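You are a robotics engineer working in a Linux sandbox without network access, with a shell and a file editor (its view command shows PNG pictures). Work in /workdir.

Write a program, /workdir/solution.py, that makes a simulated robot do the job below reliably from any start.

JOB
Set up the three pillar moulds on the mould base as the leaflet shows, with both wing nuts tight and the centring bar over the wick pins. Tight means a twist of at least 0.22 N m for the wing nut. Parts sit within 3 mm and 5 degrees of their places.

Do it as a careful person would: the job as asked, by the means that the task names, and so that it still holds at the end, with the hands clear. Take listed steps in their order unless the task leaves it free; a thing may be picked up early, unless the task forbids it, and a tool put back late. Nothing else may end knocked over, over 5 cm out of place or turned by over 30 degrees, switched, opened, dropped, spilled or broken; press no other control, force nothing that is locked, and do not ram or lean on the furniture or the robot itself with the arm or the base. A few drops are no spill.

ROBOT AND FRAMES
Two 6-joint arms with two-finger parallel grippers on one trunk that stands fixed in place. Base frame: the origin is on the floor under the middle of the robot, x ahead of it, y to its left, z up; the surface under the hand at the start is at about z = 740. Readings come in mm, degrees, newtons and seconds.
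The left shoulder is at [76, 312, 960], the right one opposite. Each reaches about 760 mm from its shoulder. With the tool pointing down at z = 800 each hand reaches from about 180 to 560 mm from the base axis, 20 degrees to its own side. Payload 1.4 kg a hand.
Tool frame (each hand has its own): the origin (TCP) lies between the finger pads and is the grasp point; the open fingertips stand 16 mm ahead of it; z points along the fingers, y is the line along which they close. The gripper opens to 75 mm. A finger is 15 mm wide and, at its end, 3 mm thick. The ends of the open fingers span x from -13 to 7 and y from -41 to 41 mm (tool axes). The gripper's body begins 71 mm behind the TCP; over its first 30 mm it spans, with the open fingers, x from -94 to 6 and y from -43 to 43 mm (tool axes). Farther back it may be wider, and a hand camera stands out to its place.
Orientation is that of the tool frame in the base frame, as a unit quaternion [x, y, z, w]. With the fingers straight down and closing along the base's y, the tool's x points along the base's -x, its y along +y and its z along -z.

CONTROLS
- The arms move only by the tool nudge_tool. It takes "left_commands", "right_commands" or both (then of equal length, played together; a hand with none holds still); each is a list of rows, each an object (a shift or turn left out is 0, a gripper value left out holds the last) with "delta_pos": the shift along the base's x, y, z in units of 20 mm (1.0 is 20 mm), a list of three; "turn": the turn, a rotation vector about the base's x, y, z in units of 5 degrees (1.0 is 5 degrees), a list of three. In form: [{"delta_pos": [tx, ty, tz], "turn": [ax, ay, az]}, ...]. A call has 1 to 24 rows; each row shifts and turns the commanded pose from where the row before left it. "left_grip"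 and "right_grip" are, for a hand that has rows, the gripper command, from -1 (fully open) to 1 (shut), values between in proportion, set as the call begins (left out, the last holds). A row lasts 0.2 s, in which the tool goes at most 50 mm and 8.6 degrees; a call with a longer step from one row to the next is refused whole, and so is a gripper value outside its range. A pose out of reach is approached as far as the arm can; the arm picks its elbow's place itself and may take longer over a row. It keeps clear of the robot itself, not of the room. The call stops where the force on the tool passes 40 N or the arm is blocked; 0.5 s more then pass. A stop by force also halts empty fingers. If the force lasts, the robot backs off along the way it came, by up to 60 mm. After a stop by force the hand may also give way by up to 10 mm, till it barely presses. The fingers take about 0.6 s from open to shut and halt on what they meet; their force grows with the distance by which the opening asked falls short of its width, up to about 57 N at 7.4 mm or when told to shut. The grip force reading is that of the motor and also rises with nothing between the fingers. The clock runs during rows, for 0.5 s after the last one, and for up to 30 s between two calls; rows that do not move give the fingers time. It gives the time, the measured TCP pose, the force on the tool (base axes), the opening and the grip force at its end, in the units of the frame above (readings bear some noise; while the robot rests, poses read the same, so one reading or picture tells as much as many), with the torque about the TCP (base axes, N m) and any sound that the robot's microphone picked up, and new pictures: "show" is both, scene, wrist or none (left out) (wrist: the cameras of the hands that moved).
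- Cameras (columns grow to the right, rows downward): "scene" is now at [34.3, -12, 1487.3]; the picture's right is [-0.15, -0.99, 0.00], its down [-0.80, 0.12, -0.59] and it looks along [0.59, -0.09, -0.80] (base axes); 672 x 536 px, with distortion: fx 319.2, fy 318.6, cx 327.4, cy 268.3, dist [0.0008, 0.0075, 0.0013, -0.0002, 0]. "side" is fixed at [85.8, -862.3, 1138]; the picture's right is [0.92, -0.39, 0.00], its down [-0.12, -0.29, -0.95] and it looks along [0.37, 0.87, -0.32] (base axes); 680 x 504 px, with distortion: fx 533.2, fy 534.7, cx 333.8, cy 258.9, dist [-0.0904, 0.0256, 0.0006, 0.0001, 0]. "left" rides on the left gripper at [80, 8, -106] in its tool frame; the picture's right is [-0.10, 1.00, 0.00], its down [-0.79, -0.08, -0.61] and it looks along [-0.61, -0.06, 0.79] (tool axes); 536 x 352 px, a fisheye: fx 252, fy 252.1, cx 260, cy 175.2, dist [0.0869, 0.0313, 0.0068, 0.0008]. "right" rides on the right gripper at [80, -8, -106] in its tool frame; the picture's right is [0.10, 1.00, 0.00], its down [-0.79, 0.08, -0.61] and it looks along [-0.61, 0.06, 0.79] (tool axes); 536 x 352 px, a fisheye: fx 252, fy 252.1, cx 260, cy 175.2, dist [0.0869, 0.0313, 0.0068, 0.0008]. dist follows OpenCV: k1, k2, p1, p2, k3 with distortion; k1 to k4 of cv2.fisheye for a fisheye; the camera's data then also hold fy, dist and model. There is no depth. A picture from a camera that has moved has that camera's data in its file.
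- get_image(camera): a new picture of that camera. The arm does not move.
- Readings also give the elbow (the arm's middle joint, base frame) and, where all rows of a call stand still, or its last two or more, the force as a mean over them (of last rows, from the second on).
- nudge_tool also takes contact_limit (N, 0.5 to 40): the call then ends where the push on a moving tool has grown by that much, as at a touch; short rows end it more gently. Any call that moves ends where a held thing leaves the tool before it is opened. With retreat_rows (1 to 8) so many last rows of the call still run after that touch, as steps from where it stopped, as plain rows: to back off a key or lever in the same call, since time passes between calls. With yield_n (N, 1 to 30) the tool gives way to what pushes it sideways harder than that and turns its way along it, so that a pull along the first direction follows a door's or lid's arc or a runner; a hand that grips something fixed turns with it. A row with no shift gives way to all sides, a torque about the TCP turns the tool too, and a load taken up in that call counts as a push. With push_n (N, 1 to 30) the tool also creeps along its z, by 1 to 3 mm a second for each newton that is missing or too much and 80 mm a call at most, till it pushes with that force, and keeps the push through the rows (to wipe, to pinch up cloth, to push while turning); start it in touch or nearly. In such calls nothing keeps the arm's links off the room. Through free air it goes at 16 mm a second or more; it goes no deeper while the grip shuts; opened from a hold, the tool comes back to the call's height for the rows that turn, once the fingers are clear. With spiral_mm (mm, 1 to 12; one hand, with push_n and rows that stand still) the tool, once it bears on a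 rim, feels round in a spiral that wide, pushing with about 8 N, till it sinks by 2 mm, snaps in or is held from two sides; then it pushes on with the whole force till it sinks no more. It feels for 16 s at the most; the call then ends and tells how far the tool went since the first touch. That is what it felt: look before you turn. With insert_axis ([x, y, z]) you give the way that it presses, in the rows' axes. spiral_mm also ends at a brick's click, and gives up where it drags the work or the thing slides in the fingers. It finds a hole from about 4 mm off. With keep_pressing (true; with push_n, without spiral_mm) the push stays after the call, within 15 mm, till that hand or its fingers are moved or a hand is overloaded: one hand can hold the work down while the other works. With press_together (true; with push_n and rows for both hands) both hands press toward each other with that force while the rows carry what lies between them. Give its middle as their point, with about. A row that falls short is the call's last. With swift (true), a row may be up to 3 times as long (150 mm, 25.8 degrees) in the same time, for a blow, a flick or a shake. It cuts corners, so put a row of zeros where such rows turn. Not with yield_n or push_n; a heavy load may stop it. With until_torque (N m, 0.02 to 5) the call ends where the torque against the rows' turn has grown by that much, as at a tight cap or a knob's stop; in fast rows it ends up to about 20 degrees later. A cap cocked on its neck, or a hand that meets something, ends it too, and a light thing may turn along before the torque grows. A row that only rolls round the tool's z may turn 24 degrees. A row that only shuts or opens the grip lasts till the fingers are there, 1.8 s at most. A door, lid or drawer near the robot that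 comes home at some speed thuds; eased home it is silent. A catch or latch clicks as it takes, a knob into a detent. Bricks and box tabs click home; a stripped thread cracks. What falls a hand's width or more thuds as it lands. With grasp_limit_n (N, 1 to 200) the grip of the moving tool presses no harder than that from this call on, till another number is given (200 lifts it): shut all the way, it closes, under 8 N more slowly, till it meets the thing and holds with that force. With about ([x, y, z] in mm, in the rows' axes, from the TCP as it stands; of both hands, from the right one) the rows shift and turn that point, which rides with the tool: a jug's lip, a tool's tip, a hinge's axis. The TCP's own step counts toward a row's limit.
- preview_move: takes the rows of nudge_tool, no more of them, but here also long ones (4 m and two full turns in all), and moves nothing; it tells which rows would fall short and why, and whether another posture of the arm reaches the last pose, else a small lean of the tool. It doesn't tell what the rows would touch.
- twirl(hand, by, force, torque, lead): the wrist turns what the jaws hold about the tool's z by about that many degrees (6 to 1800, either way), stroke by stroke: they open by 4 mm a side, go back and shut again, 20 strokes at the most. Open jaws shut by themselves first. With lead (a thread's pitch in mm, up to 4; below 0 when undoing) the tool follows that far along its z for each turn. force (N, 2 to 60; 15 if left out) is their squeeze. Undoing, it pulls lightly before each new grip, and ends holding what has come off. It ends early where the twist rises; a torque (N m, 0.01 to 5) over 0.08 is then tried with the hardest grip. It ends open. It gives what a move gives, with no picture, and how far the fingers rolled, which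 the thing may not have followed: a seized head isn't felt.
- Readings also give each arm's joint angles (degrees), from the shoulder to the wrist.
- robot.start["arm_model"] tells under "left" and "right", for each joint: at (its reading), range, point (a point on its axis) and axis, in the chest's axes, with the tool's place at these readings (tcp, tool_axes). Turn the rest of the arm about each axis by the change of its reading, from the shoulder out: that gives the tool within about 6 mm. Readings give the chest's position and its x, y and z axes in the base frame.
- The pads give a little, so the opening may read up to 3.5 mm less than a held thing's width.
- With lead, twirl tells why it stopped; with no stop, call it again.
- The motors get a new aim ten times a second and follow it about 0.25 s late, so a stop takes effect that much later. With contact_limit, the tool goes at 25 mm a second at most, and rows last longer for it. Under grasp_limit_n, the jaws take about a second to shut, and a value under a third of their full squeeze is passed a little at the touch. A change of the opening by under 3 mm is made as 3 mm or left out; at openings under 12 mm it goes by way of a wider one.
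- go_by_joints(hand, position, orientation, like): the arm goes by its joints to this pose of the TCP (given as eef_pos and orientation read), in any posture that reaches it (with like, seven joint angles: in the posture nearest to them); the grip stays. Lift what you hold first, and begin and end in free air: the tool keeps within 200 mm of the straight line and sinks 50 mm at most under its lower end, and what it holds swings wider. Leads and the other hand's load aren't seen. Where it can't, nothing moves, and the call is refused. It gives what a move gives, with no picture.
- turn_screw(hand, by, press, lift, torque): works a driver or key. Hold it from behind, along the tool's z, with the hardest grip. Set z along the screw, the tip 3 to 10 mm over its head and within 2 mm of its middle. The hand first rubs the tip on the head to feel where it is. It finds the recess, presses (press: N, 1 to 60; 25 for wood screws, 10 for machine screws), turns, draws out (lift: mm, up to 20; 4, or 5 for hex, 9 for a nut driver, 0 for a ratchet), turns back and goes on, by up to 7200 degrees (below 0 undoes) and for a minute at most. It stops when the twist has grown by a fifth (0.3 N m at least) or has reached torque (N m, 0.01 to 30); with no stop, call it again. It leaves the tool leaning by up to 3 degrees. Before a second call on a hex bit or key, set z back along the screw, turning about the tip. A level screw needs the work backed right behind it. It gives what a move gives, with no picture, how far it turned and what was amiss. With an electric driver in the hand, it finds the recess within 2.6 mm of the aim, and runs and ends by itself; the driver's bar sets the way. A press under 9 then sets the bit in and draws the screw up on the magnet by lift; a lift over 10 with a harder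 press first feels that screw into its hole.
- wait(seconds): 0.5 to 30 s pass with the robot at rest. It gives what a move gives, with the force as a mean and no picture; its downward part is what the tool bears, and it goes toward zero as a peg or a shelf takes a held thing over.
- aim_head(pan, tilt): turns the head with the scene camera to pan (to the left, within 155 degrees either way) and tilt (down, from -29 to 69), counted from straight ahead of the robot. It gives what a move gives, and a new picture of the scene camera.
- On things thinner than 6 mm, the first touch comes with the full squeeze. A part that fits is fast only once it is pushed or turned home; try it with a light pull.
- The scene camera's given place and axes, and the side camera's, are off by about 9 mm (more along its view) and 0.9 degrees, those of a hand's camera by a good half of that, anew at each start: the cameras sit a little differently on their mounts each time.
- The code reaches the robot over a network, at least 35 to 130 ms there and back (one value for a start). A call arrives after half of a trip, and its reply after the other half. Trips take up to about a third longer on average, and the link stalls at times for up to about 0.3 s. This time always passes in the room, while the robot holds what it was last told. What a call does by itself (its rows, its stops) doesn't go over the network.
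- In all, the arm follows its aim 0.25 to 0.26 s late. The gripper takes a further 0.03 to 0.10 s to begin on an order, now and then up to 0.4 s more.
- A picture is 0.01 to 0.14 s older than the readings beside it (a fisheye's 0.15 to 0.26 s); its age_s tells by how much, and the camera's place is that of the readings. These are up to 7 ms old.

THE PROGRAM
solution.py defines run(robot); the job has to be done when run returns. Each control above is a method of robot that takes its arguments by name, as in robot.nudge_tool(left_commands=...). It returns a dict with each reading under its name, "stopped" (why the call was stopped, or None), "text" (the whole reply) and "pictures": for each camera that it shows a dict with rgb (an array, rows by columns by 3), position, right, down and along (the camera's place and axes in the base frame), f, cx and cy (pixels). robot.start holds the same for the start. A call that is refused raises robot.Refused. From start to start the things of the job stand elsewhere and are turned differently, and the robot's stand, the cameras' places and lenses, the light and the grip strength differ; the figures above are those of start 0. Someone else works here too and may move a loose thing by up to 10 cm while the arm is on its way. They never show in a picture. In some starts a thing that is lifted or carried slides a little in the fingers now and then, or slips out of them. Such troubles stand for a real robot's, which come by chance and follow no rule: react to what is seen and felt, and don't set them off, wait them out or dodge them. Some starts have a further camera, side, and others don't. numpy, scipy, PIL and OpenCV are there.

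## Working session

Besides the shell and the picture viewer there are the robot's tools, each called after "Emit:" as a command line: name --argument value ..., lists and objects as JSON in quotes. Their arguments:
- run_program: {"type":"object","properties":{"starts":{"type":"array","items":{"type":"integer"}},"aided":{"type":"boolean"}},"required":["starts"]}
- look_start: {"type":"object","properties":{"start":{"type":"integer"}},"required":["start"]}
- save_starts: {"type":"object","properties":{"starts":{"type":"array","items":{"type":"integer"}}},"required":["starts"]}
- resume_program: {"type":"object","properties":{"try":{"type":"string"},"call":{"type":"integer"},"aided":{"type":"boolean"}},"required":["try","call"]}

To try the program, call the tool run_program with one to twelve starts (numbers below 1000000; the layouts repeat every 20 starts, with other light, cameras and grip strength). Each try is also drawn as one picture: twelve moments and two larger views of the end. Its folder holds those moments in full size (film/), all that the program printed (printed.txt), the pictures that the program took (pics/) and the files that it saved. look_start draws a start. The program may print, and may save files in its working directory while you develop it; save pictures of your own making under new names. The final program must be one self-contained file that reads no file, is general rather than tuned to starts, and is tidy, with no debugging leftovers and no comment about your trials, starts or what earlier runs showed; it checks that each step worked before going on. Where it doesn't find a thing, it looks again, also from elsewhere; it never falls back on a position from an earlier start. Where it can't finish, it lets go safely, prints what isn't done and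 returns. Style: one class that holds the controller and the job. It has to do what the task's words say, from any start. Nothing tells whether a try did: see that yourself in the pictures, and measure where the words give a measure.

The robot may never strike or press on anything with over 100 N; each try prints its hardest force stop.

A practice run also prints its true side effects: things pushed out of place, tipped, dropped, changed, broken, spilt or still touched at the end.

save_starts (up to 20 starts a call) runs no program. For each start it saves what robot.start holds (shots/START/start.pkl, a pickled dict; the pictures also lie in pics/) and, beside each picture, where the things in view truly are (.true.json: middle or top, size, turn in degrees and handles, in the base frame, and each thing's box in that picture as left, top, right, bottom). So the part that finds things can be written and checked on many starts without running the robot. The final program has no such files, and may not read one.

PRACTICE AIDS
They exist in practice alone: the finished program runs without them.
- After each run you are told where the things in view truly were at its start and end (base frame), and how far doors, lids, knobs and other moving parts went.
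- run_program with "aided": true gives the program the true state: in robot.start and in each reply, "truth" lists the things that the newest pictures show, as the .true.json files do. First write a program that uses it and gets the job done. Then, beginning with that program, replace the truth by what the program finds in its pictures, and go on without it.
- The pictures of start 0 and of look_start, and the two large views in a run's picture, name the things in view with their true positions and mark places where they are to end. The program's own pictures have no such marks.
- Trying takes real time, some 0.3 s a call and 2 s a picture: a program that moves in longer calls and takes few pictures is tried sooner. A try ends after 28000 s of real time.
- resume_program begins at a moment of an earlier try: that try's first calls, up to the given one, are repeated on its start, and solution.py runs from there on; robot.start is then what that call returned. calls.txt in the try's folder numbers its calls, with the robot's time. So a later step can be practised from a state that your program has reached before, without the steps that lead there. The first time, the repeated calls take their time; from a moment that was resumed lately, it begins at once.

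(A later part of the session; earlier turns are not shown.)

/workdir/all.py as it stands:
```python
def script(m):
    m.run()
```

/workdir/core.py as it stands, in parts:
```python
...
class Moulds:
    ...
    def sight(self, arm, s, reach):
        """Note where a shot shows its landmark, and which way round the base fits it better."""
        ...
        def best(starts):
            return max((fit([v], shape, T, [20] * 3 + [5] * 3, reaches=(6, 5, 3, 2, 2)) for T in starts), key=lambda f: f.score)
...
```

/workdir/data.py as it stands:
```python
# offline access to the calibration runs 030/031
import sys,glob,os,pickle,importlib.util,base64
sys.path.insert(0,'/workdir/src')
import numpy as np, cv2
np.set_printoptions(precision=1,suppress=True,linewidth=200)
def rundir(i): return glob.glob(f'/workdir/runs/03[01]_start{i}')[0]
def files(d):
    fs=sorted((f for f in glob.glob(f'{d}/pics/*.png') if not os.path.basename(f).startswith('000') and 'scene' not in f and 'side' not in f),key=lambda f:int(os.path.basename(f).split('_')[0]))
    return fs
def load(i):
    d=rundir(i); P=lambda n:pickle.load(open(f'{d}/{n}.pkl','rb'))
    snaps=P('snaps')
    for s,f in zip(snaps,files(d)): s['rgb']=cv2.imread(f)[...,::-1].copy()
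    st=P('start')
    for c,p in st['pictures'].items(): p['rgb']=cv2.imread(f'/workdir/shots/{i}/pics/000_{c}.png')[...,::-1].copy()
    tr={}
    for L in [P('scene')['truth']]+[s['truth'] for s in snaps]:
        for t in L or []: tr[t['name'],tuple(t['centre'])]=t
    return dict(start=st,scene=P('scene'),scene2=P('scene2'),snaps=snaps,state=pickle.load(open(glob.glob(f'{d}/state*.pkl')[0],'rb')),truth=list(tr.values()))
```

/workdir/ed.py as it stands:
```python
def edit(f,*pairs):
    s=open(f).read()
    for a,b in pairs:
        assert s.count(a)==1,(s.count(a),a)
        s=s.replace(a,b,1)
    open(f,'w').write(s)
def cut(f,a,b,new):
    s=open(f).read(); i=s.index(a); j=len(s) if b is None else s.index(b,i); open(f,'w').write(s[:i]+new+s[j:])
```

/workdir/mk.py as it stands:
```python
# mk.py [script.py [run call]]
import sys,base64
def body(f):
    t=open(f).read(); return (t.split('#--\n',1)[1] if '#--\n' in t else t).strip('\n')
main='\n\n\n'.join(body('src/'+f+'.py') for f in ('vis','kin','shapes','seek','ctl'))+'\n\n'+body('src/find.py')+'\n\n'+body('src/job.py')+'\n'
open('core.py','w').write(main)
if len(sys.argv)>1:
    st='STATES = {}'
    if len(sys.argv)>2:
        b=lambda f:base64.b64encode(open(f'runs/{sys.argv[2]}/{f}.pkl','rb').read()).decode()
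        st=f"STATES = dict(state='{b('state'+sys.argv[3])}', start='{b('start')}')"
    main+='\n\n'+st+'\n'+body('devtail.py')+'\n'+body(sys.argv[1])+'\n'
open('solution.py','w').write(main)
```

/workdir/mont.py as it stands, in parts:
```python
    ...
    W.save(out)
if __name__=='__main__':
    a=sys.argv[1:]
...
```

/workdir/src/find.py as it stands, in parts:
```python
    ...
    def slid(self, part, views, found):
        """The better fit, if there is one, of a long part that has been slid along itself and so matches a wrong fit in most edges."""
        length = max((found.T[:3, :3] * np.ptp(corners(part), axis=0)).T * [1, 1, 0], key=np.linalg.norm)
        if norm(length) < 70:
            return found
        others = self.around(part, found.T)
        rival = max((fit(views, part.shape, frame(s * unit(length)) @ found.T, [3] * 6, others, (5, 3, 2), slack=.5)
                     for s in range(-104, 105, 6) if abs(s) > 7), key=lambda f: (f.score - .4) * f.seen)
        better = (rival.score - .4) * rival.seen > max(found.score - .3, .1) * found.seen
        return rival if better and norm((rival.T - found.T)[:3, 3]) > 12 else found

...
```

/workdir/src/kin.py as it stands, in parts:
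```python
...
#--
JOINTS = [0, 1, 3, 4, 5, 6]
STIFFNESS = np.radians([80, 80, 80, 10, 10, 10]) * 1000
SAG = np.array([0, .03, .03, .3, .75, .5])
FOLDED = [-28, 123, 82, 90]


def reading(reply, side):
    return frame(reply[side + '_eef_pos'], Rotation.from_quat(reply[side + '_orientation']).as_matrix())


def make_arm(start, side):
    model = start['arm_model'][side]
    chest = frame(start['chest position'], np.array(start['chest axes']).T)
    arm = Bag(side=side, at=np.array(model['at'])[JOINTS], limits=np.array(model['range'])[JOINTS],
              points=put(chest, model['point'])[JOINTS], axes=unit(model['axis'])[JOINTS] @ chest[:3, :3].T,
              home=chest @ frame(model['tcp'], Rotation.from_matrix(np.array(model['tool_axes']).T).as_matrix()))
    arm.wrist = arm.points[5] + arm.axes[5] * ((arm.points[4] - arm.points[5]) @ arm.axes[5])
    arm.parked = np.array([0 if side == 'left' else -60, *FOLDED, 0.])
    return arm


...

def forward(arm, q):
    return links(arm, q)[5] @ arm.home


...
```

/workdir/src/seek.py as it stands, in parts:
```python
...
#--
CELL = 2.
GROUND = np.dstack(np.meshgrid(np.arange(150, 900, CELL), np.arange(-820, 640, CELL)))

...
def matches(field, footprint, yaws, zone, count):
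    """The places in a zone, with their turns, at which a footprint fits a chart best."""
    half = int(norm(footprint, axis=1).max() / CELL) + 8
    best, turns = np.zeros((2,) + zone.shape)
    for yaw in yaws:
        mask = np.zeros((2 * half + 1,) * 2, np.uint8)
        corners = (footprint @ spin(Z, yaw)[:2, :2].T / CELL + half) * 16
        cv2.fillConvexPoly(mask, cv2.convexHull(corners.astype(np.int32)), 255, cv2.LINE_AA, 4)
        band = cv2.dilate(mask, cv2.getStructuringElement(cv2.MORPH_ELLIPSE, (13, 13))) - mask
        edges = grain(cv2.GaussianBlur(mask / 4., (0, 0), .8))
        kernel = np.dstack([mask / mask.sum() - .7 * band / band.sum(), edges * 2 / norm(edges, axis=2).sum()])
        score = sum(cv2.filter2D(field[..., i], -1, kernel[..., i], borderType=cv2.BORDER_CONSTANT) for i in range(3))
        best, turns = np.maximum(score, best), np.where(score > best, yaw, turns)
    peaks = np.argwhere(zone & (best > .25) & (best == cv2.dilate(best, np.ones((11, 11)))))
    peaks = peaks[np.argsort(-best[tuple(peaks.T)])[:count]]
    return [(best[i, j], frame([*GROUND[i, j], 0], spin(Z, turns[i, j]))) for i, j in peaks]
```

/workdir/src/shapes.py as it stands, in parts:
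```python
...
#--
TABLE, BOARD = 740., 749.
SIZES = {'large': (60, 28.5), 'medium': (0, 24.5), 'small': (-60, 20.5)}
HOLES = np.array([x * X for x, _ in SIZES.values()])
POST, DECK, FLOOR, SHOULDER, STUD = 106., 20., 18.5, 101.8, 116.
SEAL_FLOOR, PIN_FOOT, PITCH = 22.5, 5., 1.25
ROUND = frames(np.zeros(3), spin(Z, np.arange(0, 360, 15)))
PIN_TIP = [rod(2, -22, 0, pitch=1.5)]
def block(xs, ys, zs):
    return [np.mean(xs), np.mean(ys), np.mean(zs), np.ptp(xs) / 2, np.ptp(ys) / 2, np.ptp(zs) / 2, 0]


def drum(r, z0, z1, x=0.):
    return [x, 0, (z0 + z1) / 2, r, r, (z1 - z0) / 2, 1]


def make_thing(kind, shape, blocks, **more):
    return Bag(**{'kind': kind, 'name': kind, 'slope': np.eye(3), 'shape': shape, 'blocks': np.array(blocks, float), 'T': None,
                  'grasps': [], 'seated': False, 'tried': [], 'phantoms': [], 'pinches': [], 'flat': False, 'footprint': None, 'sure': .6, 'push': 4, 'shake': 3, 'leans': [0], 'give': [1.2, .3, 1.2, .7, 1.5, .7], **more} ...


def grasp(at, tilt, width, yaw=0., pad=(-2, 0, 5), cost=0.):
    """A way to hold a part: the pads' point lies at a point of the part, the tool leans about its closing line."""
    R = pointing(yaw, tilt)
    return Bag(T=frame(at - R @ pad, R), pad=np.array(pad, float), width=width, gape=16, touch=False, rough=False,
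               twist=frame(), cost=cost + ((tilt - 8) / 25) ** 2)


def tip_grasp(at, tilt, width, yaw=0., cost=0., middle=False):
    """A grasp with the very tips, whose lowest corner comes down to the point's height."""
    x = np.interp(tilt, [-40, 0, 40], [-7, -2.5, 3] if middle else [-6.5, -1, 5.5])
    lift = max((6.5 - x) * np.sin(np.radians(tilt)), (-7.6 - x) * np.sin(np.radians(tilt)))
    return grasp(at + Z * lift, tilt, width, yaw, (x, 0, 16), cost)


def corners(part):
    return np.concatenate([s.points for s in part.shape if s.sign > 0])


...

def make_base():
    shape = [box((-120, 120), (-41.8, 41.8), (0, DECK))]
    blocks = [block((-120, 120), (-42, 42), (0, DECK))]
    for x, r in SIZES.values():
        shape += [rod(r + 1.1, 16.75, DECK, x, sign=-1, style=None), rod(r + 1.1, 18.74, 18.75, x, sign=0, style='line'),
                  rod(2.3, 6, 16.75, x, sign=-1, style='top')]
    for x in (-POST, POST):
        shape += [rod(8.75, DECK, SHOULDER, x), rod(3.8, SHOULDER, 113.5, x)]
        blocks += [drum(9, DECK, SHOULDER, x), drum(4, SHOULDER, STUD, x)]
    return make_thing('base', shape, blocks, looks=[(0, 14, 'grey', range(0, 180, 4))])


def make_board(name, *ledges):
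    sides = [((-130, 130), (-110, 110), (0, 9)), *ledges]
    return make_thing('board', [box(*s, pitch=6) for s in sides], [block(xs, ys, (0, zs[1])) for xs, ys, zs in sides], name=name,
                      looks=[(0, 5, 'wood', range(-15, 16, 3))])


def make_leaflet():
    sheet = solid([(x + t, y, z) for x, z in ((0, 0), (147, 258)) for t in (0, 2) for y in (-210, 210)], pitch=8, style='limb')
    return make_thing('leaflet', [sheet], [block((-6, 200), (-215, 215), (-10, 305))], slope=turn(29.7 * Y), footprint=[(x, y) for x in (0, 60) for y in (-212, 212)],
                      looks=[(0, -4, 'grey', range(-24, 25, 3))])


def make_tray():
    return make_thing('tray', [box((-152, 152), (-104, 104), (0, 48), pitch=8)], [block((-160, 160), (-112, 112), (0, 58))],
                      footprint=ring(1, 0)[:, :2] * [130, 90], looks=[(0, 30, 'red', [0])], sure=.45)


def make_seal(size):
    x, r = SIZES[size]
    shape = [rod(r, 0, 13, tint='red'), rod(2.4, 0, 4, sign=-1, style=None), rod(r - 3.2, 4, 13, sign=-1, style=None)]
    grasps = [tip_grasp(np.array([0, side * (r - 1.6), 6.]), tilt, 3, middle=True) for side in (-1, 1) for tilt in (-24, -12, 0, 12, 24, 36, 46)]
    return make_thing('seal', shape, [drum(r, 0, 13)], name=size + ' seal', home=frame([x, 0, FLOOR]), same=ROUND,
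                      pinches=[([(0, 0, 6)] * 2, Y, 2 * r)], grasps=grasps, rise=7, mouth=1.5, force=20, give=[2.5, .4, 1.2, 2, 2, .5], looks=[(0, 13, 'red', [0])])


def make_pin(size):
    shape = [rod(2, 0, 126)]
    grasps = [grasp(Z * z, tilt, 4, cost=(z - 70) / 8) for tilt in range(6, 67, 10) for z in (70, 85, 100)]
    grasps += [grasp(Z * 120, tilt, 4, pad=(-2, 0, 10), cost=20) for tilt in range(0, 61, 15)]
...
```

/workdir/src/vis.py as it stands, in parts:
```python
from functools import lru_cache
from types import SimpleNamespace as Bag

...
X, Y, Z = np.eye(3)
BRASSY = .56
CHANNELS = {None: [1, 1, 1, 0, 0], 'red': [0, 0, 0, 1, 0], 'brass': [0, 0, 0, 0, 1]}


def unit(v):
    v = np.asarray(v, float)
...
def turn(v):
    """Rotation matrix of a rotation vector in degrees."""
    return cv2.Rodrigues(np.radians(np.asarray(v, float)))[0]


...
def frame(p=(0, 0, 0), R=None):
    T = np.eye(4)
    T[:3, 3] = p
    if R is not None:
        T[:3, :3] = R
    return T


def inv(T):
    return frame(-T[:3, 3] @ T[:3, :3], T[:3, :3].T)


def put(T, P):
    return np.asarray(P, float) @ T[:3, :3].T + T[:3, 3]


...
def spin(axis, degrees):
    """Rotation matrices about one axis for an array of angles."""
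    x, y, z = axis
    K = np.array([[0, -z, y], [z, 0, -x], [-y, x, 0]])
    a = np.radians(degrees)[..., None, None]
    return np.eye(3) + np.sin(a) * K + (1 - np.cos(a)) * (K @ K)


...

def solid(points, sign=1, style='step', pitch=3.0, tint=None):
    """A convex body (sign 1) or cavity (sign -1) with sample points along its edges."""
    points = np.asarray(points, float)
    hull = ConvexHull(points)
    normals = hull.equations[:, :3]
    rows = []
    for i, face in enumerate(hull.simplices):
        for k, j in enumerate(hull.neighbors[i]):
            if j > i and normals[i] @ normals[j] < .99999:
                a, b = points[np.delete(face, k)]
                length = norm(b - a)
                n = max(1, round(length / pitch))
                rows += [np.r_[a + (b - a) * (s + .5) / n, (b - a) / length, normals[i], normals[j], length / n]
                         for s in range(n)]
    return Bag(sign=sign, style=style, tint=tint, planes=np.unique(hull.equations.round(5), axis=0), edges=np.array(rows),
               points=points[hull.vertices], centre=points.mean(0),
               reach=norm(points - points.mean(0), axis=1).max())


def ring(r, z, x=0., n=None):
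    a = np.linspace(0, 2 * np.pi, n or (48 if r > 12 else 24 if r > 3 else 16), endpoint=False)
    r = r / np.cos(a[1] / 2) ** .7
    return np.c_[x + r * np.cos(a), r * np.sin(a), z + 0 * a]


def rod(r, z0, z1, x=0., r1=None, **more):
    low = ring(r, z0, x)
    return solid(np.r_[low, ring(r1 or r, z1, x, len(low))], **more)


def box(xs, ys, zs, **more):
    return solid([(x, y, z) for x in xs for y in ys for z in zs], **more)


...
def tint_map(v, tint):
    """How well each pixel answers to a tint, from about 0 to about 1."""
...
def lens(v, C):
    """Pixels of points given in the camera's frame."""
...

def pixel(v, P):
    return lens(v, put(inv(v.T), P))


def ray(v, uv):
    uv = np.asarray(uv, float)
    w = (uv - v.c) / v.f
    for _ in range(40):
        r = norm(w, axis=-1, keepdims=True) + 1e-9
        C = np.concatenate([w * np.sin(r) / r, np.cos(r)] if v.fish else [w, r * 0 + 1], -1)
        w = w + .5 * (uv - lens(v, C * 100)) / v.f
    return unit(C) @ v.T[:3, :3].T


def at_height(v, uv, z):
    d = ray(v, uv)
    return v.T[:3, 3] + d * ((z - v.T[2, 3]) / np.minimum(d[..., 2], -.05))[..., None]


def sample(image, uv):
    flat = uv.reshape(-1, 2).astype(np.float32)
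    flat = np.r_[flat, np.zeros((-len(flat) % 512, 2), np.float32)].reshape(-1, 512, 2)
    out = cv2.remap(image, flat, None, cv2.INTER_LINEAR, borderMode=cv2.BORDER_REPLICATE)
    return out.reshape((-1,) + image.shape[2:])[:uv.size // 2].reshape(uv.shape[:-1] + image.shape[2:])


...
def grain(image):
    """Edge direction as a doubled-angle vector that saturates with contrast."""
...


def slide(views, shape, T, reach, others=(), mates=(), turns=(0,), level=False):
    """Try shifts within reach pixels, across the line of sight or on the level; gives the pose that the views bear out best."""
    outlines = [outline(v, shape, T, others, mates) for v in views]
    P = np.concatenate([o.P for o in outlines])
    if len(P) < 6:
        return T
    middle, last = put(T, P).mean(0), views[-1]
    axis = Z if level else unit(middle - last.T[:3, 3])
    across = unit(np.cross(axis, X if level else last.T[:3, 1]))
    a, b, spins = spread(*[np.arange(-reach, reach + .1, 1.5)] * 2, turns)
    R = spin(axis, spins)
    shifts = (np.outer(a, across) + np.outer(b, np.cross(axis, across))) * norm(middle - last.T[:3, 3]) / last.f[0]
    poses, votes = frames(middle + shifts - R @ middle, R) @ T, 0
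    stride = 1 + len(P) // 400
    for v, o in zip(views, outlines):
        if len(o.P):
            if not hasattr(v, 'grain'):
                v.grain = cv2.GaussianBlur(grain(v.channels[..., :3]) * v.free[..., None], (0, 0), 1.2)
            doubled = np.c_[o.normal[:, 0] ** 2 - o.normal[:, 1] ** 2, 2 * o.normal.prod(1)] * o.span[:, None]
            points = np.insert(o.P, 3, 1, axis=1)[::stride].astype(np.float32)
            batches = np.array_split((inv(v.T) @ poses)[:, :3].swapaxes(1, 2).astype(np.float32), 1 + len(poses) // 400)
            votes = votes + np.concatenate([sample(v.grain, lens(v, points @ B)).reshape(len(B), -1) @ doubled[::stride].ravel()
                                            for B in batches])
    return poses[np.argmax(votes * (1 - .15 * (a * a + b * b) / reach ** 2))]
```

```bash
cd /workdir && python mk.py all.py; (python dry.py 1 9 14 & python dry.py 4 12 18; wait); mkdir -p tmp/base && cp tmp/fake/log{1,9,14,4,12,18}.txt tmp/base/; python mk.py; awk 'length>120 {print FILENAME": "$0}' src/{vis,kin,shapes,seek}.py
```

```text
The moulds are set up.
1 22 526 837 0  sel:l3.0 sem:l2.5 ses:l4.1 pil:l6.1 pim:l7.3 pis:l10.5 tul:l2.2 tum:l3.1 tus:r2.8 plc:r4.2 nuw:r13.1* nuw:r7.8* nuw:r1.9 nuw:r7.4* nuw:r1.4 bac:r5.2
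The moulds are set up.
4 25 552 904 0  sel:l3.4 sem:r2.9 ses:l3.5 pil:l9.5 pim:l8.2 pis:l8.2 tul:r3.4 tum:l3.5 tus:l11.3* tus:r2.2 plc:r4.7 nuw:r12.0* nuw:r7.6* nuw:r1.3 nuw:r7.9* nuw:r4.5 bac:r7.4
The moulds are set up.
12 22 562 925 0  sel:l5.4 sem:r3.1 ses:l3.7 pil:l12.0 pim:l11.4 pis:l9.9 tul:r5.7 tum:l13.5* tum:r2.3 tus:r2.5 plc:r6.1 nuw:r13.1* nuw:r7.1* nuw:r1.8 nuw:r10.1* nuw:r4.5 bac:r5.1
The moulds are set up.
9 29 605 1010 0  sel:r4.8 sem:r2.1 ses:r2.7 pil:r9.2 pim:r10.4 pis:r13.9 tul:r2.4 tum:l4.6* tum:r2.7 tus:l6.9R tus:r2.2 plc:r5.0 nuw:r20.3* nuw:r9.8* nuw:r3.2 nuw:r15.2* nuw:r10.1* nuw:r1.6 bac:r3.5
The moulds are set up.
18 25 525 833 0  sel:l2.6 sem:l3.5 ses:l3.8 pil:l6.0 pim:l7.0 pis:l8.4 tul:l2.3 tum:l9.4 tus:l3.4 plc:r5.0 nuw:r14.2* nuw:r9.6* nuw:r3.7 nuw:r12.0* nuw:r1.6 bac:r4.3
The moulds are set up.
14 22 527 847 0  sel:l4.3 sem:l3.0 ses:l2.9 pil:l12.2 pim:l8.1 pis:l6.5 tul:r3.7 tum:l10.6* tum:l2.8 tus:l2.1 plc:r6.0 nuw:r10.8* nuw:r1.4 nuw:r7.2* nuw:r2.6 bac:r4.3
src/vis.py:     return Bag(sign=sign, style=style, tint=tint, planes=np.unique(hull.equations.round(5), axis=0), edges=np.array(rows),
src/vis.py:     """A picture with its camera, its colours divided by the camera's cast, and the channels in which edges are sought."""
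src/vis.py:         brass, glare = (np.minimum(r, g) - b) / total / .24, np.clip((v.rgb[..., 1].astype(np.float32) - 218) / 55, 0, 1)
src/vis.py:             rows.append(np.c_[put(T, e[:, :3]), e[:, 3:6] @ T[:3, :3].T, e[:, 12], np.tile([s.style == 'line', *CHANNELS[s.tint]], (len(e), 1))])
src/vis.py:     return Bag(P=put(inv(T), e[:, :3]), uv=uv, normal=unit(along[:, ::-1] * [1, -1]), line=e[:, 7] > 0, channels=e[:, 8:],
src/vis.py:     """Try shifts within reach pixels, across the line of sight or on the level; gives the pose that the views bear out best."""
src/vis.py:             votes = votes + np.concatenate([sample(v.grain, lens(v, points @ B)).reshape(len(B), -1) @ doubled[::stride].ravel()
src/shapes.py:     return Bag(**{'kind': kind, 'name': kind, 'slope': np.eye(3), 'shape': shape, 'blocks': np.array(blocks, float), 'T': None,
src/shapes.py:                   'grasps': [], 'seated': False, 'tried': [], 'phantoms': [], 'pinches': [], 'flat': False, 'footprint': None, 'sure': .6, 'push': 4, 'shake': 3, 'leans': [0], 'give': [1.2, .3, 1.2, .7, 1.5, .7], **more})
src/shapes.py:         shape += [rod(r + 1.1, 16.75, DECK, x, sign=-1, style=None), rod(r + 1.1, 18.74, 18.75, x, sign=0, style='line'),
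src/shapes.py:     return make_thing('board', [box(*s, pitch=6) for s in sides], [block(xs, ys, (0, zs[1])) for xs, ys, zs in sides], name=name,
src/shapes.py:     sheet = solid([(x + t, y, z) for x, z in ((0, 0), (147, 258)) for t in (0, 2) for y in (-210, 210)], pitch=8, style='limb')
src/shapes.py:     return make_thing('leaflet', [sheet], [block((-6, 200), (-215, 215), (-10, 305))], slope=turn(29.7 * Y), footprint=[(x, y) for x in (0, 60) for y in (-212, 212)],
src/shapes.py:     return make_thing('tray', [box((-152, 152), (-104, 104), (0, 48), pitch=8)], [block((-160, 160), (-112, 112), (0, 58))],
src/shapes.py:     grasps = [tip_grasp(np.array([0, side * (r - 1.6), 6.]), tilt, 3, middle=True) for side in (-1, 1) for tilt in (-24, -12, 0, 12, 24, 36, 46)]
src/shapes.py:                       pinches=[([(0, 0, 6)] * 2, Y, 2 * r)], grasps=grasps, rise=7, mouth=1.5, force=20, give=[2.5, .4, 1.2, 2, 2, .5], looks=[(0, 13, 'red', [0])])
src/shapes.py:     return make_thing('pin', shape, [drum(2, 0, 126)], name=size + ' wick pin', home=frame([SIZES[size][0], 0, PIN_FOOT]),
src/shapes.py:                       pinches=[([Z * 30, Z * 96], Y, 4)], flat=True, same=np.r_[ROUND, ROUND @ frame(Z * 126, turn(X * 180))], grasps=grasps, rise=31, mouth=17.5, force=200, push=22, leans=[0, 90],
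src/shapes.py:     return make_thing('tube', shape, [drum(r - 4, 0, 77)], name=size + ' tube', home=frame([x, 0, SEAL_FLOOR]), same=same,
src/shapes.py:                       pinches=[([Z * 8, Z * 72], Y, 2 * r - 8)], grasps=[grasp(Z * 67, tilt, 2 * r - 8) for tilt in range(-48, 85, 12)], rise=122, mouth=9, force=15, shake=5, leans=[0, 90],
src/shapes.py:                       looks=[(0, 84, 'shade', [0]), (90, r - 6, 'grey', range(0, 180, 10)), (50, 35, 'grey', range(0, 360, 20))])
src/shapes.py:     grasps += [tip_grasp(np.array([27.85, 0, 0]), tilt, 23, yaw, middle=True) for tilt in (-12, 0, 12, 24) for yaw in (90, 270)]
src/shapes.py:                       home=frame(Z * SHOULDER), same=np.array([np.eye(4), frame(Z * 6, turn(X * 180))]), pinches=[([(-100, 0, 3), (100, 0, 3)], Y, 56)], flat=True, grasps=grasps, rise=42, mouth=14, force=40, shake=5,
src/shapes.py:     grasps = [tip_grasp(np.array([x, 0, 2.5]), tilt, 16, cost=(x / 40) ** 2) for x in (-30, 0, 30) for tilt in (-15, 0, 15, 30, 42)]
src/shapes.py:                       home=frame(Z * (SHOULDER + 6)), same=ROUND[::12], pinches=[([(-68, 0, 6), (68, 0, 6)], Y, 16)], grasps=grasps, rise=36, force=200, give=[1.5, .3, 1.2, .7, 5, .7],
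src/shapes.py:     shape += [solid([(side * a, y, z) for a, z in wing for y in (-1.4, 1.4)], tint='brass', pitch=1.5) for side in (-1, 1)]
src/shapes.py:                       name='wing nut', home=frame([x, 0, STUD]), same=ROUND[::12], pinches=[([Z * 13, Z * 16], X, 39), ([Z * 8] * 2, Z, 19), ([Z * 4] * 2, Y, 14)], flat=True, grasps=grasps, rise=12, mouth=1, force=25, tight=False, leans=[0, 116],
src/seek.py:         weight = sample(np.pad(v.free[2:-2, 2:-2], 2), uv) * np.clip(400 * sight[..., 2] / (sight * sight).sum(2), 0, 1) ** 2
src/seek.py:         total = total + np.dstack([sample(tint_map(v, tint).clip(0, 1), uv), grain(sample(v.channels[..., :3], uv))]) * weight[..., None]
```

```bash
cd /workdir && cat > td1.py <<'XEOF'
from ed import *
def doc(f, *pairs):
    s=open(f).read()
    for head,text in pairs:
        assert s.count(head)==1,(s.count(head),head)
        i=s.index(head); ind=i-s.rfind('\n',0,i)-1; j=s.index(':\n',i)+2
        s=s[:j]+' '*(ind+4)+'"""'+text+'"""\n'+s[j:]
    open(f,'w').write(s)
if __name__=='__main__':
  edit('src/vis.py',
("from functools import lru_cache\n", '''"""Sets up three pillar moulds on their base: seals, wick pins, tubes, clamp plate, wing nuts and centring bar.

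Things are found by fitting the edges of their shapes to the pictures. The arms and hand cameras are first calibrated
against the base and the two boards, and each later picture of one of these corrects the hand's place again.
Lengths are in mm, angles in degrees; T is a 4 x 4 pose, R a rotation, P an array of points and q a posture.
"""
from functools import lru_cache
'''),
("""BRASSY = .56
CHANNELS = {None: [1, 1, 1, 0, 0], 'red': [0, 0, 0, 1, 0], 'brass': [0, 0, 0, 0, 1]}


def unit""","""

# Geometry

def unit"""),
("def solid(points", """# Shapes and how cameras see them

BRASSY = .56
CHANNELS = {None: [1, 1, 1, 0, 0], 'red': [0, 0, 0, 1, 0], 'brass': [0, 0, 0, 0, 1]}


def solid(points"""),
("""    return Bag(sign=sign, style=style, tint=tint, planes=np.unique(hull.equations.round(5), axis=0), edges=np.array(rows),
               points=points[hull.vertices], centre=points.mean(0),
""","""    return Bag(sign=sign, style=style, tint=tint, planes=np.unique(hull.equations.round(5), axis=0),
               edges=np.array(rows), points=points[hull.vertices], centre=points.mean(0),
"""),
("A picture with its camera, its colours divided by the camera's cast, and the channels in which edges are sought.","A picture with its camera, freed of the colour cast, and the channels in which edges are sought."),
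("        brass, glare = (np.minimum(r, g) - b) / total / .24, np.clip((v.rgb[..., 1].astype(np.float32) - 218) / 55, 0, 1)\n",
 "        brass = (np.minimum(r, g) - b) / total / .24\n        glare = np.clip((v.rgb[..., 1].astype(np.float32) - 218) / 55, 0, 1)\n"),
("            rows.append(np.c_[put(T, e[:, :3]), e[:, 3:6] @ T[:3, :3].T, e[:, 12], np.tile([s.style == 'line', *CHANNELS[s.tint]], (len(e), 1))])\n",
 "            manner = np.tile([s.style == 'line', *CHANNELS[s.tint]], (len(e), 1))\n            rows.append(np.c_[put(T, e[:, :3]), e[:, 3:6] @ T[:3, :3].T, e[:, 12], manner])\n"),
("line=e[:, 7] > 0, channels=e[:, 8:],\n               span=","line=e[:, 7] > 0,\n               channels=e[:, 8:], span="),
("Try shifts within reach pixels, across the line of sight or on the level; gives the pose that the views bear out best.","The pose that the views bear out best within reach pixels, across the line of sight or on the level."),
("""            batches = np.array_split((inv(v.T) @ poses)[:, :3].swapaxes(1, 2).astype(np.float32), 1 + len(poses) // 400)
            votes = votes + np.concatenate([sample(v.grain, lens(v, points @ B)).reshape(len(B), -1) @ doubled[::stride].ravel()
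                                            for B in batches])
""","""            batches = np.array_split((inv(v.T) @ poses)[:, :3].swapaxes(1, 2).astype(np.float32), 1 + len(poses) // 400)
            grains = (sample(v.grain, lens(v, points @ B)).reshape(len(B), -1) for B in batches)
            votes = votes + np.concatenate([g @ doubled[::stride].ravel() for g in grains])
"""))
  doc('src/vis.py',('def put(','The points P of the frame T in outer axes.'),('def ring(','Points on a level circle.'),('def rod(','An upright cylinder or cone.'),
    ('def pixel(','Pixels of points given in the base frame.'),('def ray(','The direction of sight through a pixel.'),('def at_height(','The point of the level z that a pixel shows.'),
    ('def sample(','The values of an image at an array of pixels.'))
  edit('src/kin.py',("JOINTS = [0, 1, 3, 4, 5, 6]\nSTIFFNESS = np.radians([80, 80, 80, 10, 10, 10]) * 1000\nSAG = np.array([0, .03, .03, .3, .75, .5])\nFOLDED = [-28, 123, 82, 90]\n",
"""# The arms

JOINTS = [0, 1, 3, 4, 5, 6]  # the six of the seven readings that move
STIFFNESS = np.radians([80, 80, 80, 10, 10, 10]) * 1000  # N mm a degree
SAG = np.array([0, .03, .03, .3, .75, .5])  # degrees a N m
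FOLDED = [-28, 123, 82, 90]  # the four middle joints of a parked arm
"""))
  doc('src/kin.py',('def reading(','The pose of a tool as the motors read it.'),('def make_arm(',"An arm's axes and limits in the base frame."),('def forward(','The pose of the tool as the motors read it in these postures.'))
  edit('src/shapes.py',
("""TABLE, BOARD = 740., 749.
SIZES = {'large': (60, 28.5), 'medium': (0, 24.5), 'small': (-60, 20.5)}
HOLES = np.array([x * X for x, _ in SIZES.values()])
POST, DECK, FLOOR, SHOULDER, STUD = 106., 20., 18.5, 101.8, 116.
SEAL_FLOOR, PIN_FOOT, PITCH = 22.5, 5., 1.25
""","""# The things

TABLE, BOARD = 740., 749.  # heights of their tops
SIZES = {'large': (60, 28.5), 'medium': (0, 24.5), 'small': (-60, 20.5)}  # place along the base, the seal's radius
HOLES = np.array([x * X for x, _ in SIZES.values()])
POST, PITCH = 106., 1.25  # the posts' places along the base, and their thread
DECK, FLOOR, SEAL_FLOOR, PIN_FOOT, SHOULDER, STUD = 20., 18.5, 22.5, 5., 101.8, 116.  # heights over the base's foot
"""))
  cut('src/shapes.py',"def make_thing(","def grasp(",'''def make_thing(kind, shape, blocks, **more):
    """A thing with its shape for the cameras, its blocks to keep clear of, and its pose T once that is known.

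    looks: how it may show on the table (lean, height, tint, turns); sure: the score from which it counts as found.
    Parts also have home, their place on the base; same, the motions that leave them alike; grasps and pinches;
    force, of the grip; give, how far they may shift in it; rise and mouth, the heights over home at which they are
    clear of all and at which they begin to go in; push and shake, with which they are pressed home."""
    usual = dict(kind=kind, name=kind, shape=shape, blocks=np.array(blocks, float), slope=np.eye(3), T=None,
                 footprint=None, sure=.6, leans=[0], grasps=[], pinches=[], flat=False, push=4, shake=3,
                 give=[1.2, .3, 1.2, .7, 1.5, .7], seated=False, tried=[], phantoms=[])
    return Bag(**{**usual, **more})


''')
  cut('src/shapes.py',"def make_base(",None,'''def make_base():
    shape = [box((-120, 120), (-41.8, 41.8), (0, DECK))]
    blocks = [block((-120, 120), (-42, 42), (0, DECK))]
    for x, r in SIZES.values():
        shape += [rod(r + 1.1, 16.75, DECK, x, sign=-1, style=None),
                  rod(r + 1.1, 18.74, 18.75, x, sign=0, style='line'),
                  rod(2.3, 6, 16.75, x, sign=-1, style='top')]
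    for x in (-POST, POST):
        shape += [rod(8.75, DECK, SHOULDER, x), rod(3.8, SHOULDER, 113.5, x)]
        blocks += [drum(9, DECK, SHOULDER, x), drum(4, SHOULDER, STUD, x)]
    return make_thing('base', shape, blocks, looks=[(0, 14, 'grey', range(0, 180, 4))])


def make_board(name, *ledges):
    sides = [((-130, 130), (-110, 110), (0, 9)), *ledges]
    return make_thing('board', [box(*s, pitch=6) for s in sides], [block(xs, ys, (0, zs[1])) for xs, ys, zs in sides],
                      name=name, looks=[(0, 5, 'wood', range(-15, 16, 3))])


def make_leaflet():
    sheet = [(x + t, y, z) for x, z in ((0, 0), (147, 258)) for t in (0, 2) for y in (-210, 210)]
    return make_thing('leaflet', [solid(sheet, pitch=8, style='limb')], [block((-6, 200), (-215, 215), (-10, 305))],
                      slope=turn(29.7 * Y), footprint=[(x, y) for x in (0, 60) for y in (-212, 212)],
                      looks=[(0, -4, 'grey', range(-24, 25, 3))])


def make_tray():
    shape = [box((-152, 152), (-104, 104), (0, 48), pitch=8)]
    return make_thing('tray', shape, [block((-160, 160), (-112, 112), (0, 58))],
                      footprint=ring(1, 0)[:, :2] * [130, 90], looks=[(0, 30, 'red', [0])], sure=.45)


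def make_seal(size):
    x, r = SIZES[size]
    shape = [rod(r, 0, 13, tint='red'), rod(2.4, 0, 4, sign=-1, style=None), rod(r - 3.2, 4, 13, sign=-1, style=None)]
    grasps = [tip_grasp(np.array([0, side * (r - 1.6), 6.]), tilt, 3, middle=True)
              for side in (-1, 1) for tilt in (-24, -12, 0, 12, 24, 36, 46)]
    return make_thing('seal', shape, [drum(r, 0, 13)], name=size + ' seal', home=frame([x, 0, FLOOR]), same=ROUND,
                      grasps=grasps, pinches=[([(0, 0, 6)] * 2, Y, 2 * r)], force=20, give=[2.5, .4, 1.2, 2, 2, .5],
                      rise=7, mouth=1.5, looks=[(0, 13, 'red', [0])])


def make_pin(size):
    grasps = [grasp(Z * z, tilt, 4, cost=(z - 70) / 8) for tilt in range(6, 67, 10) for z in (70, 85, 100)]
    grasps += [grasp(Z * 120, tilt, 4, pad=(-2, 0, 10), cost=20) for tilt in range(0, 61, 15)]
    lying = frame(R=turn(Y * 90))
    for tilt in (-45, -33, -22, 0):
        g = tip_grasp(put(lying, Z * 85) - 2 * Z, tilt, 4, 180, cost=16)
        g.T, g.touch = inv(lying) @ g.T, True
        grasps.append(g)
    return make_thing('pin', [rod(2, 0, 126)], [drum(2, 0, 126)], name=size + ' wick pin',
                      home=frame([SIZES[size][0], 0, PIN_FOOT]),
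                      same=np.r_[ROUND, ROUND @ frame(Z * 126, turn(X * 180))],
                      grasps=grasps, pinches=[([Z * 30, Z * 96], Y, 4)], flat=True, force=200,
                      rise=31, mouth=17.5, push=22, leans=[0, 90], looks=[(90, 2, 'grey', range(0, 180, 3))])


def make_tube(size):
    x, r = SIZES[size]
    shape = [rod(r - 3.55, 0, 80, style='limb'), rod(r - 5.05, 0, 80, sign=-1)]
    grasps = [grasp(Z * 67, tilt, 2 * r - 8) for tilt in range(-48, 85, 12)]
    looks = [(0, 84, 'shade', [0]), (90, r - 6, 'grey', range(0, 180, 10)), (50, 35, 'grey', range(0, 360, 20))]
    return make_thing('tube', shape, [drum(r - 4, 0, 77)], name=size + ' tube', home=frame([x, 0, SEAL_FLOOR]),
                      same=np.r_[ROUND, ROUND @ frame(Z * 80, turn(X * 180))],
                      grasps=grasps, pinches=[([Z * 8, Z * 72], Y, 2 * r - 8)], force=15,
                      rise=122, mouth=9, shake=5, leans=[0, 90], looks=looks)


def make_plate():
    shape = [box((-118, 118), (-28, 28), (0, 6))]
    shape += [rod(r - 6.5, 0, 6, x, sign=-1) for x, r in SIZES.values()]
    shape += [rod(4.5, 0, 6, x, sign=-1) for x in (-POST, POST)]
    grasps = [tip_grasp(np.array([x, 0, -4.]), tilt, 56, yaw, cost=12 + (x / 25) ** 2)
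              for x in (-25, 0, 25) for tilt in (-15, 0, 15, 30) for yaw in (0, 180)]
    grasps += [tip_grasp(np.array([27.85, 0, 0]), tilt, 23, yaw, middle=True)
               for tilt in (-12, 0, 12, 24) for yaw in (90, 270)]
    return make_thing('plate', shape, [block((-118, 118), (-28, 28), (0, 6))], name='clamp plate',
                      home=frame(Z * SHOULDER), same=np.array([np.eye(4), frame(Z * 6, turn(X * 180))]),
                      grasps=grasps, pinches=[([(-100, 0, 3), (100, 0, 3)], Y, 56)], flat=True, force=40,
                      rise=42, mouth=14, shake=5, looks=[(0, 18, 'blue', range(0, 180, 3))])


def make_nut(x):
    wing = [(7.35, .2), (14.5, 5.2), (19.3, 12), (18.7, 18.6), (12.7, 19.8), (7.8, 17.3), (5.3, 9.6)]
    shape = [solid(np.r_[ring(7.35, .1, n=24), ring(6, 10, n=24)], tint='brass', pitch=1.5)]
    shape += [solid([(side * a, y, z) for a, z in wing for y in (-1.4, 1.4)], tint='brass', pitch=1.5)
              for side in (-1, 1)]
    grasps = [tip_grasp(Z * 7., tilt, 39, 90) for tilt in (-12, 0, 15, 27, 38, 48, 56)]
    grasps += [tip_grasp(Z * 3., tilt, 14, cost=8, middle=True) for tilt in (0, 15, 27, 38, 48)]
    for side in (-1, 1):
        rest = frame(R=turn(X * 116 * side))
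        for tilt in (-35, -30, -15, 0, 15, 30, 42, 47):
            g = tip_grasp(put(rest, Z * 15) - 3 * Z, tilt, 39, 90)
            g.T, g.touch, g.cost = inv(rest) @ g.T, True, g.cost / 3
            grasps.append(g)
    pinches = [([Z * 13, Z * 16], X, 39), ([Z * 8] * 2, Z, 19), ([Z * 4] * 2, Y, 14)]
    return make_thing('nut', shape, [drum(7.5, 0, 10), block((-19.7, 19.7), (-1.5, 1.5), (3, 20))], name='wing nut',
                      home=frame([x, 0, STUD]), same=ROUND[::12], grasps=grasps, pinches=pinches, flat=True, force=25,
                      rise=12, mouth=1, tight=False, leans=[0, 116],
                      footprint=ring(12, 0)[:, :2], sure=.35, looks=[(0, 8, 'gold', [0])])


def make_bar():
    shape = [box((-76, 76), (-8, 8), (0, 12), pitch=2)]
    for x, _ in SIZES.values():
        shape += [rod(2.4, 9.4, 12, x, r1=4.5, sign=-1, style='top'), rod(2.4, 0, 9.4, x, sign=-1, style=None)]
    grasps = [tip_grasp(np.array([x, 0, 2.5]), tilt, 16, cost=(x / 40) ** 2)
              for x in (-30, 0, 30) for tilt in (-15, 0, 15, 30, 42)]
    return make_thing('bar', shape, [block((-76, 76), (-8, 8), (0, 12))], name='centring bar',
                      home=frame(Z * (SHOULDER + 6)), same=ROUND[::12],
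                      grasps=grasps, pinches=[([(-68, 0, 6), (68, 0, 6)], Y, 16)], force=200,
                      give=[1.5, .3, 1.2, .7, 5, .7], rise=36,
                      looks=[(0, z, 'wood', range(0, 180, 3)) for z in (10, 24)])
''')
  edit('src/seek.py',("CELL = 2.\n","# Charts of the table\n\nCELL = 2.\n"),
("""        weight = sample(np.pad(v.free[2:-2, 2:-2], 2), uv) * np.clip(400 * sight[..., 2] / (sight * sight).sum(2), 0, 1) ** 2
        total = total + np.dstack([sample(tint_map(v, tint).clip(0, 1), uv), grain(sample(v.channels[..., :3], uv))]) * weight[..., None]
        weights = weights + weight[..., None]
""","""        sharpness = np.clip(400 * sight[..., 2] / (sight * sight).sum(2), 0, 1) ** 2
        weight = (sample(np.pad(v.free[2:-2, 2:-2], 2), uv) * sharpness)[..., None]
        shown = np.dstack([sample(tint_map(v, tint).clip(0, 1), uv), grain(sample(v.channels[..., :3], uv))])
        total, weights = total + shown * weight, weights + weight
"""),
("""        corners = (footprint @ spin(Z, yaw)[:2, :2].T / CELL + half) * 16
        cv2.fillConvexPoly(mask, cv2.convexHull(corners.astype(np.int32))""","""        points = (footprint @ spin(Z, yaw)[:2, :2].T / CELL + half) * 16
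        cv2.fillConvexPoly(mask, cv2.convexHull(points.astype(np.int32))"""))
XEOF
python td1.py; sed -i 's/key=np.linalg.norm/key=norm/' src/find.py; awk 'length>120 {print FILENAME":"FNR": "$0}' src/{vis,kin,shapes,seek,ctl,find,job}.py
```

```text
src/ctl.py:3: ERROR_SPREAD = np.array([[5, 5, 12, .8, .8, .8], [.7, .7, .7, 2.5, 2, 2.5], [.1, .04, .04, .25, .3, .3], [8, 8, 3, .5, .4, .1]])
src/ctl.py:7: FINGER = np.array([(6.5, 17.5, -36), (6.5, 7.05, -11), (6.5, 2.2, 16), (6.5, 0, 16), (-7.6, 0, 16), (-20.8, 0, 0), (-34.7, 0, -24)])
src/ctl.py:9: ASIDE = np.array([(0, 0), (0, 0), (1.8, 0), (-1.8, 0), (0, 1.4), (0, -1.4), (3.4, 0), (-3.4, 0), (2, 2), (-2, 2), (-2, -2), (2, -2)])
src/ctl.py:31:         self.seals, self.pins, self.tubes = ([make(size) for size in SIZES] for make in (make_seal, make_pin, make_tube))
src/ctl.py:38:         body += [make_thing('shoulder', None, [drum(62, 890, 1010)], T=frame(arm.points[0] * [1, 1, 0])) for arm in self.arms]
src/ctl.py:94:         The elbow turns by pace degrees a row at most. A stretched arm swings, so it goes slower and in a move of its own."""
src/ctl.py:104:             if stopped and (options or 'force' in stopped or norm((carried(arm, leg[-1]) - self.pose(arm))[:3, 3]) > 25):
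src/ctl.py:147:         self.call('nudge_tool', **{arm.side + '_commands': [{}], arm.side + '_grip': 1 - arm.opening / 37.5}, grasp_limit_n=force)
src/ctl.py:166:         """The least distance from the tall loose parts of a hand that sinks under each pose, as it does on starting off."""
src/ctl.py:169:         tall = [p for p in self.tubes + self.pins if p.T is not None and not p.seated and p is not skip and abs(p.T[2, 2]) > .5]
src/ctl.py:244:         return max((fit(views, thing.shape, start, doubt, others, prior=thing.T, slack=slack, mates=mates) for start in (T, thing.T)),
src/ctl.py:264:         v.free = 1 - cv2.dilate(cv2.morphologyEx(self.blind(arm) & dark, cv2.MORPH_OPEN, np.ones((3, 3))), np.ones((7, 7)))
src/ctl.py:274:         riders = [p for p in self.parts if p.T is not None and (p.seated if mark is self.base else distance(mark, p.T[None, :3, 3])[0] < 10)]
src/ctl.py:301:         side, tilt, roll, stand = spread((-75, -50, -25, 0, 25, 50, 75), (0, 15, 30, 45, 60), range(-135, 136, 45), ranges)
src/ctl.py:335:                     q, play, rest, seen, weight, known = map(np.array, zip(*[(s.q, s.play, s.rest, s.T, s.weight, s.mark.T) for s in arm.sights]))
src/ctl.py:336:                     out.append((weight @ gap(carried(arm, q, play) @ rest @ arm.mount @ seen, known)[..., None]).ravel())
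src/ctl.py:337:                 out += [((lens(m.view, put(inv(arm.mount), m.P)) - m.uv) * m.normal).sum(1) * m.weight for m in arm.marks]
src/ctl.py:347:         starts = [slide([v], shape, frame((T - v.T)[:3, 3] * nearer) @ T, 9, turns=(-2, 0, 2)) for nearer in (-.06, -.03, .03)]
src/ctl.py:350:             return max((fit([v], shape, T, [20] * 3 + [5] * 3, reaches=(6, 5, 3, 2, 2)) for T in starts), key=lambda f: f.score)
src/ctl.py:366:             for i, n in ((0, 14), (1, 10), (2, 3), (4, 9), (5, 10)) for a, b in (corners[i:i + 2], corners[i:i + 2] * [1, -1, 1])], 1)
src/ctl.py:369:         offset, weight = match(v, Bag(uv=uv, normal=normal, line=np.zeros(len(P), bool), channels=np.array([CHANNELS[None]])), reach)
src/find.py:34:             _, labels, _, centres = cv2.connectedComponentsWithStats((v.channels[..., 4] > 120 * BRASSY).astype(np.uint8))
src/find.py:43:         middle = np.linalg.solve(sum(across) + np.eye(3) / 1e3, sum(a @ v.T[:3, 3] for a, (v, _) in zip(across, sightings)) + middle / 1e3)
src/find.py:50:         return max((fit(views, part.shape, frame(middle, R[i]) @ frame(-centre), [3, 3, 3, 15, 15, 15], reaches=(4, 3, 3, 2, 2), slack=.5)
src/find.py:59:             f = fit(views, thing.shape, slide(views, thing.shape, T, 12), [20, 20, 10, 1, 1, 4], reaches=(6, 5, 3, 2, 2), prior=T)
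src/find.py:65:         return max((fit(views, thing.shape, slide(views, thing.shape, S, 12, others, turns=(-8, 0, 8), level=True), [4, 4, 4, 6, 6, 6],
src/find.py:72:             if known.T is not None and first.grasps and not (known is self.base and first.kind in ('seal', 'nut', 'plate')):
src/find.py:79:                 footprint = put(rest, corners(thing))[:, :2] if thing.footprint is None else np.array(thing.footprint, float)
src/find.py:85:             taken = any(t.T is not None and distance(t, middle_of(thing, f.T)[None])[0] < (0 if t.kind == 'board' else 4)
src/find.py:102:                 for thing, zone in zip(self.boards + self.furniture, (y > left + 100, y < left - 100, x > ahead + 90, x > ahead + 90)):
src/find.py:121:                 found = fit(views, part.shape, part.T, [4, 4, 3, 8, 8, 8], self.around(part, part.T), (6, 4, 3, 2, 2), slack=1)
src/find.py:128:         middles = [mark.T[:3, 3] + afresh * self.chance.uniform(-70, 70, 3) * [1, 1, 0] for mark in self.boards + [self.base] * afresh]
src/find.py:169:         cost = np.interp(self.least_gap(np.linspace(eyes, middle + 0 * eyes, 30, axis=1)[:, :-3], 0, skip), [0, 20], [2, 0])
src/find.py:170:         cost += np.arange(len(poses)) / len(poses) + norm(eyes - middle, axis=1) / 200 + self.chance.uniform(0, .2, len(poses))
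src/find.py:178:         """The better fit, if there is one, of a long part that has been slid along itself and so matches a wrong fit in most edges."""
src/job.py:13:         found = max((fit([own], held.part.shape, frame(x * X) @ held.T, doubt, others, (6, 4, 3, 2, 2), held.first) for x in (0, -3, 3)),
src/job.py:22:         """The cost of working on a part with the tool at each pose; infinite where it is out of reach or meets something.
src/job.py:34:             way_in = np.minimum(*(self.headroom(arm, ways[0, fine] @ frame(-back * Z), min(75, opening), part) for back in (BACK, 22)))
src/job.py:36:             cost[at[fine]] = np.where(free > 0, worn + 12 / spare[fine] + 6 / (abs(free) + .5) + (q[0, fine, 5] / 150) ** 2
src/job.py:37:                                       + np.interp(q[:, fine, 2].min(0), [28, 36, 48], [12, 5, 0]) + np.interp(way_in, [0, 15], [7, 0])
src/job.py:45:         cost = np.array([[self.awkwardness(arm, part, (places @ g.T).reshape(-1, 4, 4), aims, g.width + (gape or g.gape), rise, g.touch)
src/job.py:46:                           .reshape(places.shape[:2]) + g.cost / 2 for g in grasps or part.grasps] for arm in self.arms]).swapaxes(1, 2)
src/job.py:50:         """Tool poses drawn at random, with their pads' points and closing lines: pinches from any side, and the proper grasps askew."""
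src/job.py:73:                 cost = own + np.maximum(*(self.awkwardness(arm, part, poses, poses[:, :3, 3], width + gape, 30, touch) for gape in (0, 13)))
src/job.py:81:         """Poses of the part, turned by R and then about the vertical, on free and level spots between it and the base."""
src/job.py:89:         outline = np.column_stack(spread(*(np.linspace(-h, h, 2 + int(h / 8)) for h in half[:2]), [15])) @ ROUND[::24 // yaws, :3, :3].swapaxes(1, 2)
src/job.py:102:         fine = (room(arm, q) > 2) & (q[..., 2] > 50) & (room(arm, back) > 0) & (back[..., 2] > 46) & [not g.touch for g in nut.grasps]
src/job.py:115:         cost = np.array([[self.awkwardness(arm, part, places @ g.T, places[:, :3, 3] + 12 * Z, 50, part.rise + 4, False) + 20 * (g.width < 30)
src/job.py:125:             return Bag(cost=cost.min(), arm=self.arms[i], grasp=grasps[k], start=start[1][i, 0, k], end=end[1][i, j, k], final=final)
src/job.py:178:         if not max(g.width * (.3 if g.rough else 1) - 5, 1) < width < g.width + (8 if g.rough else 3 if force < 200 else .5):
src/job.py:180:         first = moved(frame(), gap(inv(self.pose(arm)) @ part.T @ g.T, frame()) * [1, 0, 1, 0, 1, 0]) @ g.twist @ inv(g.T)
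src/job.py:202:         self.grip(arm, np.clip(max(held.width, held.grasp.width - 1) + (7 if held.part.kind == 'plate' else 11), 14, 75))
src/job.py:222:             if stopped or miss[2] < -6 or norm(miss[:2]) > 6 or (miss[2] < 1.5 and before - miss[2] < 1.2 and push > .7 * force):
src/job.py:240:         poses = frames(T[:3, 3] + [s * r + Z * h for h in (10, 50) for r in (50, 80, 110) for s in ring(1, 0, n=12)], T[:3, :3])
src/job.py:245:         behind = np.linspace(feet, feet + (feet - eyes) * ((TABLE - feet[:, 2]) / (feet - eyes)[:, 2])[:, None], 8, axis=1)
src/job.py:246:         free = np.min([distance(t, behind).min(1) for t in self.things if t.T is not None and t is not arm.held.part], 0)
src/job.py:315:         for again, aside in enumerate((ASIDE[1:6] * 1.4 if part.kind == 'nut' else ASIDE) @ [np.cross(across, Z), across]):
src/job.py:339:         if part is not self.bar and norm(miss[:2]) < (7 if part.kind == 'nut' else 2.2) and -10 < miss[2] < 2.2 and part.T[2, 2] > .996:
src/job.py:340:             part.seated, part.T = True, frame(home[:3, 3] + miss[2] * Z, spin(Z, angle(Z, X, part.T[:3, 0]))) if part.kind == 'nut' else home
src/job.py:515:         undone = [f'{p.name} not in place' for p in self.parts if not p.seated] + ['wing nut not tight' for n in self.nuts if not n.tight]
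```

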